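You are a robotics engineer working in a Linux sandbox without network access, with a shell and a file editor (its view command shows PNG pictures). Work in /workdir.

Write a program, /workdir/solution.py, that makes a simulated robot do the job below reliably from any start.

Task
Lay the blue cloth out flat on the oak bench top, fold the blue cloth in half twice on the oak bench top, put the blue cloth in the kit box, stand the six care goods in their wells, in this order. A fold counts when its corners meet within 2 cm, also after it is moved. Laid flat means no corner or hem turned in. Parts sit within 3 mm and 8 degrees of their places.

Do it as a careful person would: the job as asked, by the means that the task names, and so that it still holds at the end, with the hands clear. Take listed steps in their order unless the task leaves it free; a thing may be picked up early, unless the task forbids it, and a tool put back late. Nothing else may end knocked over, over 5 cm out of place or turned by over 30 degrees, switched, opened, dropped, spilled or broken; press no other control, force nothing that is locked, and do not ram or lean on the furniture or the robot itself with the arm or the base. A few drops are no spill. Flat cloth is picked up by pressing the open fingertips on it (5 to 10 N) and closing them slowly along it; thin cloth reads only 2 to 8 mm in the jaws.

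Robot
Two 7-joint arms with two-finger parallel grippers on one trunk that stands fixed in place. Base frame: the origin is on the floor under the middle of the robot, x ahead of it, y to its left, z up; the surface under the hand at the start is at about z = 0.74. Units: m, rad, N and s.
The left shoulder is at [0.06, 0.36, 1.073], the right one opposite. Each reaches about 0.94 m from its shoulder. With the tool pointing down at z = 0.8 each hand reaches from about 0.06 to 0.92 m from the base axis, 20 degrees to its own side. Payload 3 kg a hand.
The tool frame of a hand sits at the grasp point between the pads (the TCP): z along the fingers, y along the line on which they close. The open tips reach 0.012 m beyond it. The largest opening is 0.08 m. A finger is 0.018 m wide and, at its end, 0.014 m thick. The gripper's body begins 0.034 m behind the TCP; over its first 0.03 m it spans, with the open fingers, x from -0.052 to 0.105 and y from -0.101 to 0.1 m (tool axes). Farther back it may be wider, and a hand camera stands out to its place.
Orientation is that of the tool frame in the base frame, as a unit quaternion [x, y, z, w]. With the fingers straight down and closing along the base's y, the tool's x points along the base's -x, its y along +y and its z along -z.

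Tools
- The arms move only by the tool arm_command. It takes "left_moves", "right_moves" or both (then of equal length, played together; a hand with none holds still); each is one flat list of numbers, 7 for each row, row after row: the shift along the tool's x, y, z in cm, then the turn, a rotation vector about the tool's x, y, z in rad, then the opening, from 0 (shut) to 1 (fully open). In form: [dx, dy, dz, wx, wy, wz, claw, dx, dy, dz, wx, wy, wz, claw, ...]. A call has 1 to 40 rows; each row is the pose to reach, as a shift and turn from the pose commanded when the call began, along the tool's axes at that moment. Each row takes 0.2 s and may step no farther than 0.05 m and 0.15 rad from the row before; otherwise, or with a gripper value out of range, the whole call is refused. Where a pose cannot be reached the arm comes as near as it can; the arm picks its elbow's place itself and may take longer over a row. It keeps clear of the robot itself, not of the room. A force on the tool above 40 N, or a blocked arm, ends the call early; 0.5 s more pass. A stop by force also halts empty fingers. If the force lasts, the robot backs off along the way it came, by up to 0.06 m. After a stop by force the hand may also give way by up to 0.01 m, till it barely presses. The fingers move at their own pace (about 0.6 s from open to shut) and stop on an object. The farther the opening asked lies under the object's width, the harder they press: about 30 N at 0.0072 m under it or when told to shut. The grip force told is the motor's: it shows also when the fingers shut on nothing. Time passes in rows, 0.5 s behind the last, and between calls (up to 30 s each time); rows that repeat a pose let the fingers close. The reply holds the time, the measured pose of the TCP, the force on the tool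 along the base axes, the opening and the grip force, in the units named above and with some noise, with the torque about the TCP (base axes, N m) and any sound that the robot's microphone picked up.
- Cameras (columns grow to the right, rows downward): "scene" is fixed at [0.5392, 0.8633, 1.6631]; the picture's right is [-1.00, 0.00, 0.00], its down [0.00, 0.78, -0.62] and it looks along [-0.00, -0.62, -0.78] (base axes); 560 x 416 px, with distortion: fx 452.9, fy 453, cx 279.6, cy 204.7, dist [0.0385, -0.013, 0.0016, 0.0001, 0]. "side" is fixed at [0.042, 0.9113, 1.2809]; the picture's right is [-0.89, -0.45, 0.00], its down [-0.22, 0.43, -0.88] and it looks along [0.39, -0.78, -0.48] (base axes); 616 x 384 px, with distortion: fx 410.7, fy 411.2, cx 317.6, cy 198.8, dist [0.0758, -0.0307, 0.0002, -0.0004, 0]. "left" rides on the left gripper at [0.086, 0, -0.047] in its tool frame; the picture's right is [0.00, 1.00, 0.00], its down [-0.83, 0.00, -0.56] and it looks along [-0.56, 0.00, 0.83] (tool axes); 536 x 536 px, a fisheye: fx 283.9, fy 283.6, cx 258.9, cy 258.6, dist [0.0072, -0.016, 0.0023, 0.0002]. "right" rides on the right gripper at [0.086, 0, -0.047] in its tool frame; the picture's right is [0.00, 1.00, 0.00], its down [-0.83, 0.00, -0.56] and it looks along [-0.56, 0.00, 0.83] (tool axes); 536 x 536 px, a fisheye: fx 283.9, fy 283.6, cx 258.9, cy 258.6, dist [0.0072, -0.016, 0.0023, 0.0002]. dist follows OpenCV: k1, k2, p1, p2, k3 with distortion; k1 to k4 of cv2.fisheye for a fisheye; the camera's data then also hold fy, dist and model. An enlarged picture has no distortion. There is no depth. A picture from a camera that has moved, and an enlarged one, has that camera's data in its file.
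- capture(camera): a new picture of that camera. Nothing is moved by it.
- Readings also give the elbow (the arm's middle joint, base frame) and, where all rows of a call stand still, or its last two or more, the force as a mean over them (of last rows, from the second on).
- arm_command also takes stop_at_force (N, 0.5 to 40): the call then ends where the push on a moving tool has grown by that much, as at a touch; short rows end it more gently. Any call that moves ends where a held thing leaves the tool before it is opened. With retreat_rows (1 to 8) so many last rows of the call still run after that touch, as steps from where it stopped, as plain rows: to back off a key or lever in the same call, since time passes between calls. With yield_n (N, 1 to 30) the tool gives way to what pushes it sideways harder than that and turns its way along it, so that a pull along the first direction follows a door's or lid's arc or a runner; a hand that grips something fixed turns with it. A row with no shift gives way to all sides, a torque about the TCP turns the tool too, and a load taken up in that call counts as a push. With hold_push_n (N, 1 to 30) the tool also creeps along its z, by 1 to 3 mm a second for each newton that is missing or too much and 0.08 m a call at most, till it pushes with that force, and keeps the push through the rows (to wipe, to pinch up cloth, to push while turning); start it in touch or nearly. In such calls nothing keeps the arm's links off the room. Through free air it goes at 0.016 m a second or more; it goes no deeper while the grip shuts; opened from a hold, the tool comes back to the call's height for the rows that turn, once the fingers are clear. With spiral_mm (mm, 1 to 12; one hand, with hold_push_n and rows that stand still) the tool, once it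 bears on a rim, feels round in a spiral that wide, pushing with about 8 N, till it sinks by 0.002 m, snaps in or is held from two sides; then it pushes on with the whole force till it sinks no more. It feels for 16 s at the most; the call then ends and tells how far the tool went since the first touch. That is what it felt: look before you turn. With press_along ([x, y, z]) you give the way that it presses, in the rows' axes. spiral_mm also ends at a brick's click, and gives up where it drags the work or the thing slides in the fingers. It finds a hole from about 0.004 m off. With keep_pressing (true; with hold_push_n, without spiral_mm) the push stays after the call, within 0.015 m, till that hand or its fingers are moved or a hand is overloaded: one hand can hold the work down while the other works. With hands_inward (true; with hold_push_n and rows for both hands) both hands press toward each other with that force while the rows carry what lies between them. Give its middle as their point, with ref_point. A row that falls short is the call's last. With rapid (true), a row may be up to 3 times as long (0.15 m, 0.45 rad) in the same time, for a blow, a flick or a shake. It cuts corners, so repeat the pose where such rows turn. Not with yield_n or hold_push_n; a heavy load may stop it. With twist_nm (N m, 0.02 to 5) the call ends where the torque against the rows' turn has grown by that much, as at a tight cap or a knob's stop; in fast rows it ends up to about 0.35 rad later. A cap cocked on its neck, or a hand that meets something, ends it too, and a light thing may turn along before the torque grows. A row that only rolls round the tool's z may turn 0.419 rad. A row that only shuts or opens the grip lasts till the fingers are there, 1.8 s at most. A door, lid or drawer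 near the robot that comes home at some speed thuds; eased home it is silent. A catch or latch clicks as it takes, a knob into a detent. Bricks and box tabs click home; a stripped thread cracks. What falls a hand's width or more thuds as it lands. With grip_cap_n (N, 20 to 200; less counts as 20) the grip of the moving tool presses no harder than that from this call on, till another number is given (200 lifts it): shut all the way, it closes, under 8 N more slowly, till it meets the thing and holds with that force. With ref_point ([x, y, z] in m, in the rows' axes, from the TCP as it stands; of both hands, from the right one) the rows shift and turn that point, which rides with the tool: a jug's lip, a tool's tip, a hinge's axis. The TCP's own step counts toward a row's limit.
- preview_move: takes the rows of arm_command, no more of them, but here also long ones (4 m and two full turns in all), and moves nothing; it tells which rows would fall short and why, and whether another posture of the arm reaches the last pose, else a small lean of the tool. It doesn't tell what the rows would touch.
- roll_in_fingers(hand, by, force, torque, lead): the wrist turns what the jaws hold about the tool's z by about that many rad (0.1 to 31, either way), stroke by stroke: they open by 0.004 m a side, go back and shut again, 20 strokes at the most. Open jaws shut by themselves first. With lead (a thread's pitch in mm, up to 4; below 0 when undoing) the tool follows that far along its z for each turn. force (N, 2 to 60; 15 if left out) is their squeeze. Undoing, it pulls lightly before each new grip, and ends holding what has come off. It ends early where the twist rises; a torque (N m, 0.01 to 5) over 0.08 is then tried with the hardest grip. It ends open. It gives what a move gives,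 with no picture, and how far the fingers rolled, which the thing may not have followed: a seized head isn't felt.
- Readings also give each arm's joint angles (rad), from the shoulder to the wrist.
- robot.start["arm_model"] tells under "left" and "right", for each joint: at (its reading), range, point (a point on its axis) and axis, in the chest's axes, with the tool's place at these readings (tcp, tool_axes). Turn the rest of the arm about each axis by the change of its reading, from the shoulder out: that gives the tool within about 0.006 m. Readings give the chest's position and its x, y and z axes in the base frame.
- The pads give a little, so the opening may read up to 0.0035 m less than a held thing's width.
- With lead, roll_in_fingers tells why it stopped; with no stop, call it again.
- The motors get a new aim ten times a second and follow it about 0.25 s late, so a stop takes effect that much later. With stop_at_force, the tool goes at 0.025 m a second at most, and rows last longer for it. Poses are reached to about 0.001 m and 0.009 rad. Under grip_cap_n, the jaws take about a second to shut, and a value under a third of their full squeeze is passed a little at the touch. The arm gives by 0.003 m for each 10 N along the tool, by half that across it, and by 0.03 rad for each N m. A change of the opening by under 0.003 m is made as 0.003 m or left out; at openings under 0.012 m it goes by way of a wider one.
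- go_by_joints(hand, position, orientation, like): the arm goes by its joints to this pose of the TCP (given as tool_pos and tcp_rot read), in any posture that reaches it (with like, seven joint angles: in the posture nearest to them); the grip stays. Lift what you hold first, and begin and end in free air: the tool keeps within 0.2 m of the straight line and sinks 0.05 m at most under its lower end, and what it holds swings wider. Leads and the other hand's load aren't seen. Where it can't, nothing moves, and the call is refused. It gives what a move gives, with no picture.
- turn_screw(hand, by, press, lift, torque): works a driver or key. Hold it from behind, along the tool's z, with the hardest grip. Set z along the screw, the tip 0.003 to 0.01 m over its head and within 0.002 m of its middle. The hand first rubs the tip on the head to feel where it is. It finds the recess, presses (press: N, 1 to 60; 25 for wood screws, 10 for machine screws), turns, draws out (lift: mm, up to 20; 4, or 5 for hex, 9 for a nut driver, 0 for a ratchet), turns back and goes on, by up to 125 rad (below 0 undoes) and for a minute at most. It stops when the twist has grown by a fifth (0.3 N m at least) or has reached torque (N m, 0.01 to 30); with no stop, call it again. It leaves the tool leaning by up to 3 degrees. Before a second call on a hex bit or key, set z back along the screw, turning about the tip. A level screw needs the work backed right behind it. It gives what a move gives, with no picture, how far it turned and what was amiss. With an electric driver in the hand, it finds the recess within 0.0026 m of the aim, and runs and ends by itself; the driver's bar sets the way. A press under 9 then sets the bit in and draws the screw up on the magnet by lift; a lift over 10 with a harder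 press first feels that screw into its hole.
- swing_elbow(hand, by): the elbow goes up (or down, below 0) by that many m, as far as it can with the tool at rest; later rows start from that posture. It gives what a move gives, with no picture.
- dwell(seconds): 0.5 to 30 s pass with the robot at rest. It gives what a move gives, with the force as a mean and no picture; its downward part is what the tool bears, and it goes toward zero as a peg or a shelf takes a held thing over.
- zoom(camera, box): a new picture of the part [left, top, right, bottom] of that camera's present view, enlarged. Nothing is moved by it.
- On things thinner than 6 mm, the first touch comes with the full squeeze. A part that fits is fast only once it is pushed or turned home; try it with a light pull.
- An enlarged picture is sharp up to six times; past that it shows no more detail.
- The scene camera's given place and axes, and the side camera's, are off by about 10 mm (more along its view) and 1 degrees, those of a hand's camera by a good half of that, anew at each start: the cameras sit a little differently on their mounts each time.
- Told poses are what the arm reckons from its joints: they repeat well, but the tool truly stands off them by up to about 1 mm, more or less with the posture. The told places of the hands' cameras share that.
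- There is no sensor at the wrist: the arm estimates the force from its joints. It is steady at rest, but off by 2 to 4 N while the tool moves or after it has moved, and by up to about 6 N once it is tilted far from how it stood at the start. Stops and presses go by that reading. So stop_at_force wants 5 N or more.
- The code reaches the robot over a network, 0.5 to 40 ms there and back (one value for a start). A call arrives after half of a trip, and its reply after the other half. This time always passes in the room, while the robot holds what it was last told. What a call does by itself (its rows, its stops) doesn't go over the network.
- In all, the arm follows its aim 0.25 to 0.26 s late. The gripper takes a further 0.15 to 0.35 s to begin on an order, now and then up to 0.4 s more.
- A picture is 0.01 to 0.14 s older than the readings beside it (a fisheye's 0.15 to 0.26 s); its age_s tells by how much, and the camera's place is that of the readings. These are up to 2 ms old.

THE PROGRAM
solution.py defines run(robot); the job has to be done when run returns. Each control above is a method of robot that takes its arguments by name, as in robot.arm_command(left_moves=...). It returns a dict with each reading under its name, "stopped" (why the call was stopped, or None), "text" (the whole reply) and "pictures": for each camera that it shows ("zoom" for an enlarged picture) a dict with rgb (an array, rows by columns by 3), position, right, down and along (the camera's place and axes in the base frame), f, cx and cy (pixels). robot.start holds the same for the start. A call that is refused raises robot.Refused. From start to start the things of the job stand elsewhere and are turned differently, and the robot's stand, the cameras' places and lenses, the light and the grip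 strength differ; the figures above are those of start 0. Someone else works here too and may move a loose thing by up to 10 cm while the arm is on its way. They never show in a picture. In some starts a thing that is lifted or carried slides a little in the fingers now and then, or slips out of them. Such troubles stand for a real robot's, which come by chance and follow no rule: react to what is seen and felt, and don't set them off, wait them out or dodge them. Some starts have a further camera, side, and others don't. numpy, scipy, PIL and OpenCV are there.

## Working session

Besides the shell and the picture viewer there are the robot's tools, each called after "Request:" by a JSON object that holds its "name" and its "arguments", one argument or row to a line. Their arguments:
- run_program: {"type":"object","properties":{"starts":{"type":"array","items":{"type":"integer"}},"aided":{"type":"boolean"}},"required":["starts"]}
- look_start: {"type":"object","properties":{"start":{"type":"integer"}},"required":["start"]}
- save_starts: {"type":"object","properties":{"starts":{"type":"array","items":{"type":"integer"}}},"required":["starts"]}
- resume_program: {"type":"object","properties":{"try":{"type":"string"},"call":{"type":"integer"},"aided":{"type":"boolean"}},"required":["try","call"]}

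Start 0 reads:
clock: 0.0
left_tool_pos: [0.6581, 0.2306, 1.0665]
left_tcp_rot: [0.0, 1.0, 0.0, 0.0]
left_force: [0.0, 0.0, 0.0]
left_ft_torque: [0.0, 0.0, 0.0]
left_opening: 0.0801
left_gripper_force: 0.1
left_joint angles: [0.126, 0.197, 0.094, 1.827, -0.021, 1.119, 0.227]
left_elbow: [0.2, 0.3338, 1.3672]
right_tool_pos: [0.5939, -0.3332, 0.9815]
right_tcp_rot: [0.0, 1.0, 0.0, 0.0]
right_force: [0.0, 0.0, 0.0]
right_ft_torque: [0.0, 0.0, 0.0]
right_opening: 0.0801
right_gripper_force: 0.2
right_joint angles: [0.086, 0.072, -0.037, 2.227, 0.003, 0.843, 0.049]
right_elbow: [0.165, -0.354, 1.382]
chest position: [0.0001, -0.0002, 1.0729]
chest axes: [[1.0, -0.0002, 0.0], [0.0002, 1.0, 0.0], [0.0, 0.0, 1.0]]
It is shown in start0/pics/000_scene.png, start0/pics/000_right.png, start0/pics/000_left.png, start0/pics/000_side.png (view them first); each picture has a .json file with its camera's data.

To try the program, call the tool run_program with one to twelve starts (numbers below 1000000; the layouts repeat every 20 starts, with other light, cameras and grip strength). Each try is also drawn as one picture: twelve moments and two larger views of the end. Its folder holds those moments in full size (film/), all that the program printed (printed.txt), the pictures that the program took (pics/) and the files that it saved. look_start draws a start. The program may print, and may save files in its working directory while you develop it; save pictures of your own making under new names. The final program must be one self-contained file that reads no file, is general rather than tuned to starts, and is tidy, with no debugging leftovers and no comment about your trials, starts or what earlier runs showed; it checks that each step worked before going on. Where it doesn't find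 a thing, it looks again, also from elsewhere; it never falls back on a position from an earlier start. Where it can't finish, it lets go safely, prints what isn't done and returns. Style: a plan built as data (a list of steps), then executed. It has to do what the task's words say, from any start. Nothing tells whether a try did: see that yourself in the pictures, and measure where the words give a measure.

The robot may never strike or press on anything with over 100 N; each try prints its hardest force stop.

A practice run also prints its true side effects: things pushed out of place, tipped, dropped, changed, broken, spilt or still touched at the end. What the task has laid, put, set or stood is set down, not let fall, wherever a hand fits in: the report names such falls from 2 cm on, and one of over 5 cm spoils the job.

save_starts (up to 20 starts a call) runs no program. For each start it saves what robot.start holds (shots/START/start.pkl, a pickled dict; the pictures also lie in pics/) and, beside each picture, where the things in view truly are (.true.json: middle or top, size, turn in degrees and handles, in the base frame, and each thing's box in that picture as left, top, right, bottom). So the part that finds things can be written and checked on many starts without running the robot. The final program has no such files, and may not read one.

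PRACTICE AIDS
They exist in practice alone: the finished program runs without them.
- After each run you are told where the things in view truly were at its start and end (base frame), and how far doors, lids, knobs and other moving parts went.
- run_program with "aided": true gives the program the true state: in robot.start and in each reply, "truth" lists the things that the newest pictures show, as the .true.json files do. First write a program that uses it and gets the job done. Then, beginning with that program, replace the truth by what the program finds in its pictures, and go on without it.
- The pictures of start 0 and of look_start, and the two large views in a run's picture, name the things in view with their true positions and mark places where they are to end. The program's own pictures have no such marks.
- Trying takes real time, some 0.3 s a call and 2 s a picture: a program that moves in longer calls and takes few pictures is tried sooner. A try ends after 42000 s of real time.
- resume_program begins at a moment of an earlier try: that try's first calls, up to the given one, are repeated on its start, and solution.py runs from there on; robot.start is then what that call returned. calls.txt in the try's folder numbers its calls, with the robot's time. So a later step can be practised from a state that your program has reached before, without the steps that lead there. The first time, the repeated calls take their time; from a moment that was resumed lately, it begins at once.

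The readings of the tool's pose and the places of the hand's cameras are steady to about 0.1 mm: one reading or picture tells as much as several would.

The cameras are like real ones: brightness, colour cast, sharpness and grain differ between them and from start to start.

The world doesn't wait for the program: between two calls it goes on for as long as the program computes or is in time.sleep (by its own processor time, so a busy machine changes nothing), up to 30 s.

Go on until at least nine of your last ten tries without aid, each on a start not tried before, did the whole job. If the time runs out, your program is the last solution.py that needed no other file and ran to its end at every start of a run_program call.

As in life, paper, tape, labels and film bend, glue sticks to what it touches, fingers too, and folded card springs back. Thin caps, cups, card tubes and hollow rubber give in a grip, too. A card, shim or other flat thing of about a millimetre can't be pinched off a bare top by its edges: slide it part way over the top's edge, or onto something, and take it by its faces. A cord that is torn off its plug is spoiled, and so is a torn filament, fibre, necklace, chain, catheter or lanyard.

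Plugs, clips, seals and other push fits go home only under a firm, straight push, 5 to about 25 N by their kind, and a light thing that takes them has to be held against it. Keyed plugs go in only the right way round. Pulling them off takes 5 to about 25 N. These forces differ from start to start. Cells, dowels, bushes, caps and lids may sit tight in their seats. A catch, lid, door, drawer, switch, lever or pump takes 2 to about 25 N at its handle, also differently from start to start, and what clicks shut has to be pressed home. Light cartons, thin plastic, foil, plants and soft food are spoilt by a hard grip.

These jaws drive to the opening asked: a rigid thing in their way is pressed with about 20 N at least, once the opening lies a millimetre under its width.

```bash
cd /workdir; ls -laR . | head -50; cat start0/pics/*.json; nproc; free -g; python3 -c "import numpy, scipy, cv2, PIL; print(numpy.__version__, scipy.__version__, cv2.__version__, PIL.__version__)"; python3 --version
```

```text
.:
total 16
drwxr-xr-x  4 agent agent 4096 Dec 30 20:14 .
drwxr-xr-x 22 root  root  4096 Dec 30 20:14 ..
drwxr-xr-x  2 agent agent 4096 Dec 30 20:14 pics
drwxr-xr-x  3 agent agent 4096 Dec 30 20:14 start0

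./pics:
total 8
drwxr-xr-x 2 agent agent 4096 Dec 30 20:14 .
drwxr-xr-x 4 agent agent 4096 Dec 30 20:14 ..

./start0:
total 12
drwxr-xr-x 3 agent agent 4096 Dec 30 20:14 .
drwxr-xr-x 4 agent agent 4096 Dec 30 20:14 ..
drwxr-xr-x 2 agent agent 4096 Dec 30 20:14 pics

./start0/pics:
total 1320
drwxr-xr-x 2 agent agent   4096 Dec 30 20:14 .
drwxr-xr-x 3 agent agent   4096 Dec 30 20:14 ..
-rw-r--r-- 1 agent agent    271 Jan  1  1970 000_left.json
-rw-r--r-- 1 agent agent 378489 Jan  1  1970 000_left.png
-rw-r--r-- 1 agent agent    271 Jan  1  1970 000_right.json
-rw-r--r-- 1 agent agent 336021 Jan  1  1970 000_right.png
-rw-r--r-- 1 agent agent    271 Jan  1  1970 000_scene.json
-rw-r--r-- 1 agent agent 316396 Jan  1  1970 000_scene.png
-rw-r--r-- 1 agent agent    276 Jan  1  1970 000_side.json
-rw-r--r-- 1 agent agent 285060 Jan  1  1970 000_side.png
{"position": [0.5723, 0.2313, 1.114], "right": [-0.0001, 1.0, -0.0007], "down": [0.8267, 0.0006, 0.5627], "along": [0.5627, -0.0005, -0.8267], "f": 283.9, "cx": 258.9, "cy": 258.6, "fy": 283.6, "dist": [0.0072, -0.016, 0.0023, 0.0002], "model": "fisheye", "age_s": 0.237}{"position": [0.509, -0.3321, 1.0281], "right": [0.0002, 1.0, -0.0009], "down": [0.8268, 0.0004, 0.5626], "along": [0.5626, -0.0009, -0.8268], "f": 283.9, "cx": 258.9, "cy": 258.6, "fy": 283.6, "dist": [0.0072, -0.016, 0.0023, 0.0002], "model": "fisheye", "age_s": 0.231}{"position": [0.5392, 0.8633, 1.6631], "right": [-1.0, 0.0048, 0.0], "down": [0.0037, 0.7828, -0.6223], "along": [-0.003, -0.6223, -0.7828], "f": 452.9, "cx": 279.6, "cy": 204.7, "fy": 453.0, "dist": [0.0385, -0.013, 0.0016, 0.0001, 0], "model": "radial", "age_s": 0.027}{"position": [0.042, 0.9113, 1.2809], "right": [-0.8932, -0.4496, 0.0], "down": [-0.2173, 0.4316, -0.8755], "along": [0.3936, -0.782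, -0.4832], "f": 410.7, "cx": 317.6, "cy": 198.8, "fy": 411.2, "dist": [0.0758, -0.0307, 0.0002, -0.0004, 0], "model": "radial", "age_s": 0.031}2
               total        used        free      shared  buff/cache   available
Mem:               3           0           3           0           0           3
Swap:              0           0           0
2.3.5 1.16.1 4.12.0 12.3.0
Python 3.13.15
```

View /workdir/start0/pics/000_scene.png

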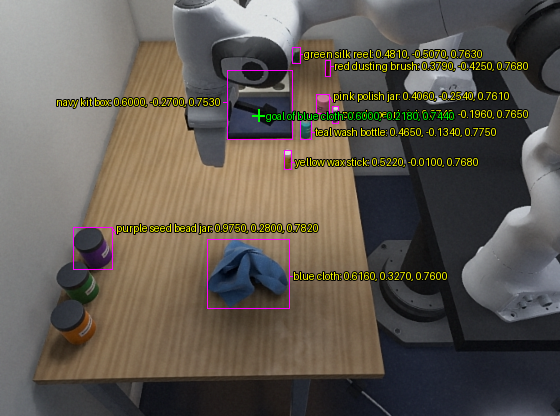

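View /workdir/start0/pics/000_right.png

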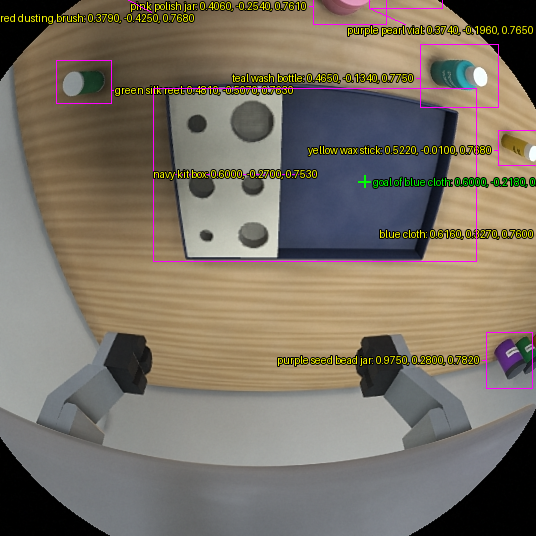

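View /workdir/start0/pics/000_left.png

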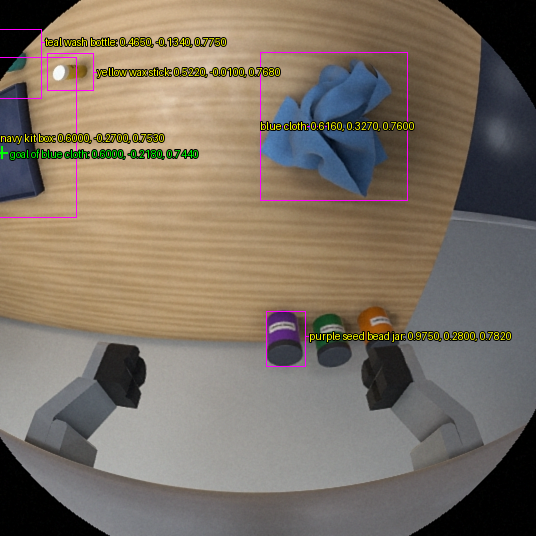

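View /workdir/start0/pics/000_side.png

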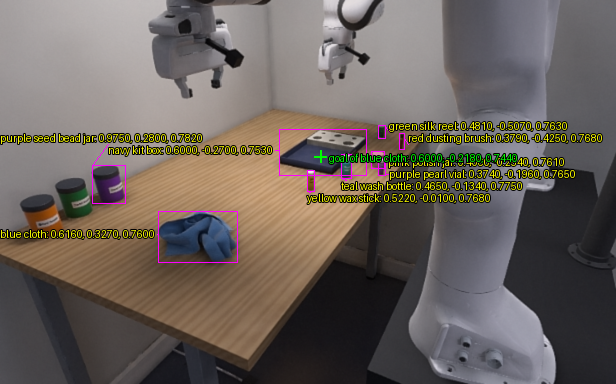

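Request:
{"name": "save_starts", "arguments": {
  "starts": [0,1,2,3,4,5,6,7,8,9,10,11,12,13,14,15,16,17,18,19]
}}

```text
shots/0: start.pkl, pics/000_scene.true.json, pics/000_right.true.json, pics/000_left.true.json, pics/000_side.true.json
shots/1: start.pkl, pics/000_scene.true.json, pics/000_right.true.json, pics/000_left.true.json, pics/000_side.true.json
shots/2: start.pkl, pics/000_scene.true.json, pics/000_right.true.json, pics/000_left.true.json, pics/000_side.true.json
shots/3: start.pkl, pics/000_scene.true.json, pics/000_right.true.json, pics/000_left.true.json, pics/000_side.true.json
shots/4: start.pkl, pics/000_scene.true.json, pics/000_right.true.json, pics/000_left.true.json, pics/000_side.true.json
shots/5: start.pkl, pics/000_scene.true.json, pics/000_right.true.json, pics/000_left.true.json, pics/000_side.true.json
shots/6: start.pkl, pics/000_scene.true.json, pics/000_right.true.json, pics/000_left.true.json, pics/000_side.true.json
shots/7: start.pkl, pics/000_scene.true.json, pics/000_right.true.json, pics/000_left.true.json, pics/000_side.true.json
shots/8: start.pkl, pics/000_scene.true.json, pics/000_right.true.json, pics/000_left.true.json, pics/000_side.true.json
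shots/9: start.pkl, pics/000_scene.true.json, pics/000_right.true.json, pics/000_left.true.json, pics/000_side.true.json
shots/10: start.pkl, pics/000_scene.true.json, pics/000_right.true.json, pics/000_left.true.json, pics/000_side.true.json
shots/11: start.pkl, pics/000_scene.true.json, pics/000_right.true.json, pics/000_left.true.json, pics/000_side.true.json
shots/12: start.pkl, pics/000_scene.true.json, pics/000_right.true.json, pics/000_left.true.json, pics/000_side.true.json
shots/13: start.pkl, pics/000_scene.true.json, pics/000_right.true.json, pics/000_left.true.json, pics/000_side.true.json
shots/14: start.pkl, pics/000_scene.true.json, pics/000_right.true.json, pics/000_left.true.json, pics/000_side.true.json
shots/15: start.pkl, pics/000_scene.true.json, pics/000_right.true.json, pics/000_left.true.json, pics/000_side.true.json
shots/16: start.pkl, pics/000_scene.true.json, pics/000_right.true.json, pics/000_left.true.json, pics/000_side.true.json
shots/17: start.pkl, pics/000_scene.true.json, pics/000_right.true.json, pics/000_left.true.json, pics/000_side.true.json
shots/18: start.pkl, pics/000_scene.true.json, pics/000_right.true.json, pics/000_left.true.json, pics/000_side.true.json
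shots/19: start.pkl, pics/000_scene.true.json, pics/000_right.true.json, pics/000_left.true.json, pics/000_side.true.json
```

```bash
cd /workdir; ls shots/0 shots/0/pics; for f in shots/0/pics/*.true.json; do echo $f; cat $f; echo; done; python3 -c "
import pickle
s=pickle.load(open('shots/0/start.pkl','rb'))
for k,v in s.items():
    if k=='pictures':
        for c,p in v.items():
            print(c,{kk:(vv if kk!='rgb' else vv.shape) for kk,vv in p.items()})
    else: print(k,repr(v))
"
```

```text
shots/0:
pics
start.pkl

shots/0/pics:
000_left.json
000_left.png
000_left.true.json
000_right.json
000_right.png
000_right.true.json
000_scene.json
000_scene.png
000_scene.true.json
000_side.json
000_side.png
000_side.true.json
shots/0/pics/000_left.true.json
{"time_s": 0.0, "things": [{"name": "blue cloth", "centre": [0.616, 0.327, 0.76], "corners": [[0.708, 0.378, 0.77], [0.561, 0.39, 0.765], [0.541, 0.32, 0.741], [0.661, 0.235, 0.744]], "top_z": 0.799, "own_corners": [[0.531, 0.369, 0.746], [0.606, 0.312, 0.741], [0.586, 0.267, 0.743], [0.659, 0.414, 0.741]], "lies_open": 0.24, "box": [260, 52, 407, 200]}, {"name": "oak bench top", "top": [0.69, -0.04, 0.74], "size": [1.18, 0.68], "yaw": -90.0}, {"name": "kit box", "top": [0.6, -0.218, 0.744], "size": [0.184, 0.182], "yaw": -90.0}, {"name": "teal wash bottle", "centre": [0.465, -0.134, 0.775], "size": [0.031, 0.031, 0.07], "yaw": -50.0, "tilt": 0, "foot_top_z": [0.74, 0.81], "box": [-28, 29, 41, 98]}, {"name": "yellow wax stick", "centre": [0.522, -0.01, 0.768], "size": [0.02, 0.02, 0.056], "yaw": 143.0, "tilt": 0, "foot_top_z": [0.74, 0.796], "box": [47, 53, 93, 90]}, {"name": "pink polish jar", "centre": [0.406, -0.254, 0.761], "size": [0.038, 0.038, 0.042], "yaw": -122.0, "tilt": 0, "foot_top_z": [0.74, 0.782]}, {"name":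 "red dusting brush", "centre": [0.379, -0.425, 0.768], "size": [0.014, 0.014, 0.057], "yaw": 6.0, "tilt": 0, "foot_top_z": [0.74, 0.797]}, {"name": "green silk reel", "centre": [0.481, -0.507, 0.763], "size": [0.025, 0.025, 0.046], "yaw": 149.0, "tilt": 0, "foot_top_z": [0.74, 0.786]}, {"name": "purple pearl vial", "centre": [0.374, -0.196, 0.765], "size": [0.016, 0.016, 0.05], "yaw": 101.0, "tilt": 0, "foot_top_z": [0.74, 0.79]}, {"name": "navy kit box", "centre": [0.6, -0.27, 0.753], "size": [0.296, 0.19, 0.026], "yaw": -90.0, "tilt": 0, "foot_top_z": [0.74, 0.766], "box": [-58, 57, 76, 217]}, {"name": "purple seed bead jar", "centre": [0.975, 0.28, 0.782], "size": [0.062, 0.062, 0.084], "yaw": -81.0, "tilt": 0, "foot_top_z": [0.74, 0.824], "box": [266, 311, 305, 366]}]}
shots/0/pics/000_right.true.json
{"time_s": 0.0, "things": [{"name": "blue cloth", "centre": [0.616, 0.327, 0.76], "corners": [[0.708, 0.378, 0.77], [0.561, 0.39, 0.765], [0.541, 0.32, 0.741], [0.661, 0.235, 0.744]], "top_z": 0.799, "own_corners": [[0.531, 0.369, 0.746], [0.606, 0.312, 0.741], [0.586, 0.267, 0.743], [0.659, 0.414, 0.741]], "lies_open": 0.24, "box": [553, 200, 577, 266]}, {"name": "oak bench top", "top": [0.69, -0.04, 0.74], "size": [1.18, 0.68], "yaw": -90.0}, {"name": "kit box", "top": [0.6, -0.218, 0.744], "size": [0.184, 0.182], "yaw": -90.0}, {"name": "teal wash bottle", "centre": [0.465, -0.134, 0.775], "size": [0.031, 0.031, 0.07], "yaw": -50.0, "tilt": 0, "foot_top_z": [0.74, 0.81], "box": [420, 44, 498, 107]}, {"name": "yellow wax stick", "centre": [0.522, -0.01, 0.768], "size": [0.02, 0.02, 0.056], "yaw": 143.0, "tilt": 0, "foot_top_z": [0.74, 0.796], "box": [498, 130, 541, 165]}, {"name": "pink polish jar", "centre": [0.406, -0.254, 0.761], "size": [0.038, 0.038, 0.042], "yaw":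 -122.0, "tilt": 0, "foot_top_z": [0.74, 0.782], "box": [313, -35, 386, 24]}, {"name": "red dusting brush", "centre": [0.379, -0.425, 0.768], "size": [0.014, 0.014, 0.057], "yaw": 6.0, "tilt": 0, "foot_top_z": [0.74, 0.797], "box": [121, -49, 182, -4]}, {"name": "green silk reel", "centre": [0.481, -0.507, 0.763], "size": [0.025, 0.025, 0.046], "yaw": 149.0, "tilt": 0, "foot_top_z": [0.74, 0.786], "box": [56, 60, 111, 103]}, {"name": "purple pearl vial", "centre": [0.374, -0.196, 0.765], "size": [0.016, 0.016, 0.05], "yaw": 101.0, "tilt": 0, "foot_top_z": [0.74, 0.79], "box": [369, -46, 442, 8]}, {"name": "navy kit box", "centre": [0.6, -0.27, 0.753], "size": [0.296, 0.19, 0.026], "yaw": -90.0, "tilt": 0, "foot_top_z": [0.74, 0.766], "box": [153, 88, 476, 261]}, {"name": "purple seed bead jar", "centre": [0.975, 0.28, 0.782], "size": [0.062, 0.062, 0.084], "yaw": -81.0, "tilt": 0, "foot_top_z": [0.74, 0.824], "box": [486, 332, 532, 388]}]}
shots/0/pics/000_scene.true.json
{"time_s": 0.0, "things": [{"name": "blue cloth", "centre": [0.616, 0.327, 0.76], "corners": [[0.708, 0.378, 0.77], [0.561, 0.39, 0.765], [0.541, 0.32, 0.741], [0.661, 0.235, 0.744]], "top_z": 0.799, "own_corners": [[0.531, 0.369, 0.746], [0.606, 0.312, 0.741], [0.586, 0.267, 0.743], [0.659, 0.414, 0.741]], "lies_open": 0.24, "box": [207, 239, 289, 308]}, {"name": "oak bench top", "top": [0.69, -0.04, 0.74], "size": [1.18, 0.68], "yaw": -90.0}, {"name": "kit box", "top": [0.6, -0.218, 0.744], "size": [0.184, 0.182], "yaw": -90.0}, {"name": "teal wash bottle", "centre": [0.465, -0.134, 0.775], "size": [0.031, 0.031, 0.07], "yaw": -50.0, "tilt": 0, "foot_top_z": [0.74, 0.81], "box": [300, 115, 311, 139]}, {"name": "yellow wax stick", "centre": [0.522, -0.01, 0.768], "size": [0.02, 0.02, 0.056], "yaw": 143.0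, "tilt": 0, "foot_top_z": [0.74, 0.796], "box": [284, 150, 291, 169]}, {"name": "pink polish jar", "centre": [0.406, -0.254, 0.761], "size": [0.038, 0.038, 0.042], "yaw": -122.0, "tilt": 0, "foot_top_z": [0.74, 0.782], "box": [316, 94, 329, 113]}, {"name": "red dusting brush", "centre": [0.379, -0.425, 0.768], "size": [0.014, 0.014, 0.057], "yaw": 6.0, "tilt": 0, "foot_top_z": [0.74, 0.797], "box": [325, 60, 330, 76]}, {"name": "green silk reel", "centre": [0.481, -0.507, 0.763], "size": [0.025, 0.025, 0.046], "yaw": 149.0, "tilt": 0, "foot_top_z": [0.74, 0.786], "box": [292, 47, 300, 63]}, {"name": "purple pearl vial", "centre": [0.374, -0.196, 0.765], "size": [0.016, 0.016, 0.05], "yaw": 101.0, "tilt": 0, "foot_top_z": [0.74, 0.79], "box": [332, 106, 338, 123]}, {"name": "navy kit box", "centre": [0.6, -0.27, 0.753], "size": [0.296, 0.19, 0.026], "yaw": -90.0, "tilt": 0, "foot_top_z": [0.74, 0.766], "box": [227, 70, 292, 139]}, {"name": "purple seed bead jar", "centre": [0.975, 0.28, 0.782], "size": [0.062, 0.062, 0.084], "yaw": -81.0, "tilt": 0, "foot_top_z": [0.74, 0.824], "box": [73, 227, 112, 269]}]}
shots/0/pics/000_side.true.json
{"time_s": 0.0, "things": [{"name": "blue cloth", "centre": [0.616, 0.327, 0.76], "corners": [[0.708, 0.378, 0.77], [0.561, 0.39, 0.765], [0.541, 0.32, 0.741], [0.661, 0.235, 0.744]], "top_z": 0.799, "own_corners": [[0.531, 0.369, 0.746], [0.606, 0.312, 0.741], [0.586, 0.267, 0.743], [0.659, 0.414, 0.741]], "lies_open": 0.24, "box": [158, 211, 237, 262]}, {"name": "oak bench top", "top": [0.69, -0.04, 0.74], "size": [1.18, 0.68], "yaw": -90.0}, {"name": "kit box", "top": [0.6, -0.218, 0.744], "size": [0.184, 0.182], "yaw": -90.0}, {"name": "teal wash bottle", "centre": [0.465, -0.134, 0.775], "size": [0.031, 0.031, 0.07], "yaw": -50.0,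 "tilt": 0, "foot_top_z": [0.74, 0.81], "box": [341, 154, 351, 178]}, {"name": "yellow wax stick", "centre": [0.522, -0.01, 0.768], "size": [0.02, 0.02, 0.056], "yaw": 143.0, "tilt": 0, "foot_top_z": [0.74, 0.796], "box": [307, 170, 314, 191]}, {"name": "pink polish jar", "centre": [0.406, -0.254, 0.761], "size": [0.038, 0.038, 0.042], "yaw": -122.0, "tilt": 0, "foot_top_z": [0.74, 0.782], "box": [371, 151, 384, 168]}, {"name": "red dusting brush", "centre": [0.379, -0.425, 0.768], "size": [0.014, 0.014, 0.057], "yaw": 6.0, "tilt": 0, "foot_top_z": [0.74, 0.797], "box": [399, 133, 404, 149]}, {"name": "green silk reel", "centre": [0.481, -0.507, 0.763], "size": [0.025, 0.025, 0.046], "yaw": 149.0, "tilt": 0, "foot_top_z": [0.74, 0.786], "box": [378, 125, 385, 138]}, {"name": "purple pearl vial", "centre": [0.374, -0.196, 0.765], "size": [0.016, 0.016, 0.05], "yaw": 101.0, "tilt": 0, "foot_top_z": [0.74, 0.79], "box": [378, 158, 385, 175]}, {"name": "navy kit box", "centre": [0.6, -0.27, 0.753], "size": [0.296, 0.19, 0.026], "yaw": -90.0, "tilt": 0, "foot_top_z": [0.74, 0.766], "box": [279, 129, 366, 175]}, {"name": "purple seed bead jar", "centre": [0.975, 0.28, 0.782], "size": [0.062, 0.062, 0.084], "yaw": -81.0, "tilt": 0, "foot_top_z": [0.74, 0.824], "box": [92, 165, 125, 203]}]}
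stopped None
text 'clock: 0.0\nleft_tool_pos: [0.6581, 0.2306, 1.0665]\nleft_tcp_rot: [0.0, 1.0, 0.0, 0.0]\nleft_force: [0.0, 0.0, 0.0]\nleft_ft_torque: [0.0, 0.0, 0.0]\nleft_opening: 0.0801\nleft_gripper_force: 0.1\nleft_joint angles: [0.126, 0.197, 0.094, 1.827, -0.021, 1.119, 0.227]\nleft_elbow: [0.2, 0.3338, 1.3672]\nright_tool_pos: [0.5939, -0.3332, 0.9815]\nright_tcp_rot: [0.0, 1.0, 0.0, 0.0]\nright_force: [0.0, 0.0, 0.0]\nright_ft_torque: [0.0, 0.0, 0.0]\nright_opening: 0.0801\nright_gripper_force: 0.2\nright_joint angles: [0.086, 0.072, -0.037, 2.227, 0.003, 0.843, 0.049]\nright_elbow: [0.165, -0.354, 1.382]\nchest position: [0.0001, -0.0002, 1.0729]\nchest axes: [[1.0, -0.0002, 0.0], [0.0002, 1.0, 0.0], [0.0, 0.0, 1.0]]'
clock 0.0
left_tool_pos [0.6581, 0.2306, 1.0665]
left_tcp_rot [0.0, 1.0, 0.0, 0.0]
left_force [0.0, 0.0, 0.0]
left_ft_torque [0.0, 0.0, 0.0]
left_opening 0.0801
left_gripper_force 0.1
left_joint angles [0.126, 0.197, 0.094, 1.827, -0.021, 1.119, 0.227]
left_elbow [0.2, 0.3338, 1.3672]
right_tool_pos [0.5939, -0.3332, 0.9815]
right_tcp_rot [0.0, 1.0, 0.0, 0.0]
right_force [0.0, 0.0, 0.0]
right_ft_torque [0.0, 0.0, 0.0]
right_opening 0.0801
right_gripper_force 0.2
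right_joint angles [0.086, 0.072, -0.037, 2.227, 0.003, 0.843, 0.049]
right_elbow [0.165, -0.354, 1.382]
chest position [0.0001, -0.0002, 1.0729]
chest axes [[1.0, -0.0002, 0.0], [0.0002, 1.0, 0.0], [0.0, 0.0, 1.0]]
scene {'position': array([0.5392, 0.8633, 1.6631]), 'right': array([-1.    ,  0.0048,  0.    ]), 'down': array([ 0.0037,  0.7828, -0.6223]), 'along': array([-0.003 , -0.6223, -0.7828]), 'f': 452.9, 'cx': 279.6, 'cy': 204.7, 'fy': 453.0, 'dist': array([ 0.0385, -0.013 ,  0.0016,  0.0001,  0.    ]), 'model': 'radial', 'age_s': 0.027, 'rgb': (416, 560, 3)}
right {'position': array([ 0.509 , -0.3321,  1.0281]), 'right': array([ 2.e-04,  1.e+00, -9.e-04]), 'down': array([8.268e-01, 4.000e-04, 5.626e-01]), 'along': array([ 0.5626, -0.0009, -0.8268]), 'f': 283.9, 'cx': 258.9, 'cy': 258.6, 'fy': 283.6, 'dist': array([ 0.0072, -0.016 ,  0.0023,  0.0002]), 'model': 'fisheye', 'age_s': 0.231, 'rgb': (536, 536, 3)}
left {'position': array([0.5723, 0.2313, 1.114 ]), 'right': array([-1.e-04,  1.e+00, -7.e-04]), 'down': array([8.267e-01, 6.000e-04, 5.627e-01]), 'along': array([ 5.627e-01, -5.000e-04, -8.267e-01]), 'f': 283.9, 'cx': 258.9, 'cy': 258.6, 'fy': 283.6, 'dist': array([ 0.0072, -0.016 ,  0.0023,  0.0002]), 'model': 'fisheye', 'age_s': 0.237, 'rgb': (536, 536, 3)}
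side {'position': array([0.042 , 0.9113, 1.2809]), 'right': array([-0.8932, -0.4496,  0.    ]), 'down': array([-0.2173,  0.4316, -0.8755]), 'along': array([ 0.3936, -0.782 , -0.4832]), 'f': 410.7, 'cx': 317.6, 'cy': 198.8, 'fy': 411.2, 'dist': array([ 0.0758, -0.0307,  0.0002, -0.0004,  0.    ]), 'model': 'radial', 'age_s': 0.031, 'rgb': (384, 616, 3)}
arm_model {'left': {'at': [0.12566, 0.19635, 0.09355, 1.82736, -0.02059, 1.11858, 0.22672], 'range': [[-2.86234, 2.86234], [-1.72788, 1.72788], [-2.86234, 2.86234], [0.10472, 3.03687], [-2.86234, 2.86234], [-0.57596, 3.12414], [-3.64774, 2.07694]], 'point': [[0.06, 0.36, 0.0], [0.06, 0.36, 0.0], [0.1212, 0.3523, 0.3099], [0.2001, 0.3345, 0.2939], [0.5722, 0.2506, 0.2003], [0.5722, 0.2506, 0.2003], [0.658, 0.2309, 0.0934]], 'axis': [[0.0, 0.0, -1.0], [0.1254, 0.9921, 0.0], [-0.1936, 0.0245, -0.9808], [0.2157, 0.9763, -0.0182], [-0.8766, 0.2018, 0.4368], [0.2245, 0.9745, 0.0003], [-0.0003, -0.0003, 1.0]], 'slides': [False, False, False, False, False, False, False], 'tcp': [0.6581, 0.2309, -0.0066], 'tool_axes': [[-1.0, -0.0003, -0.0003], [-0.0003, 1.0, 0.0003], [0.0003, 0.0003, -1.0]]}, 'right': {'at': [0.08622, 0.07173, -0.03595, 2.22634, 0.00349, 0.84334, 0.04817], 'range': [[-2.86234, 2.86234], [-1.72788, 1.72788], [-2.86234, 2.86234], [0.10472, 3.03687], [-2.86234, 2.86234], [-0.57596, 3.12414], [-3.64774, 2.07694]], 'point': [[0.06, -0.36, 0.0], [0.06, -0.36, 0.0], [0.0826, -0.358, 0.3152], [0.1648, -0.3539, 0.3093], [0.5061, -0.3372, 0.1156], [0.5061, -0.3372, 0.1156], [0.594, -0.333, 0.0086]], 'axis': [[0.0, 0.0, 1.0], [-0.0861, 0.9963, 0.0], [0.0714, 0.0062, 0.9974], [-0.0503, 0.9987, -0.0026], [0.7461, 0.0359, -0.6648], [-0.0479, 0.9989, 0.0001], [0.0002, 0.0001, -1.0]], 'slides': [False, False, False, False, False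, False, False], 'tcp': [0.594, -0.333, -0.0914], 'tool_axes': [[-1.0, 0.0002, -0.0002], [0.0002, 1.0, 0.0001], [0.0002, 0.0001, -1.0]]}}
```

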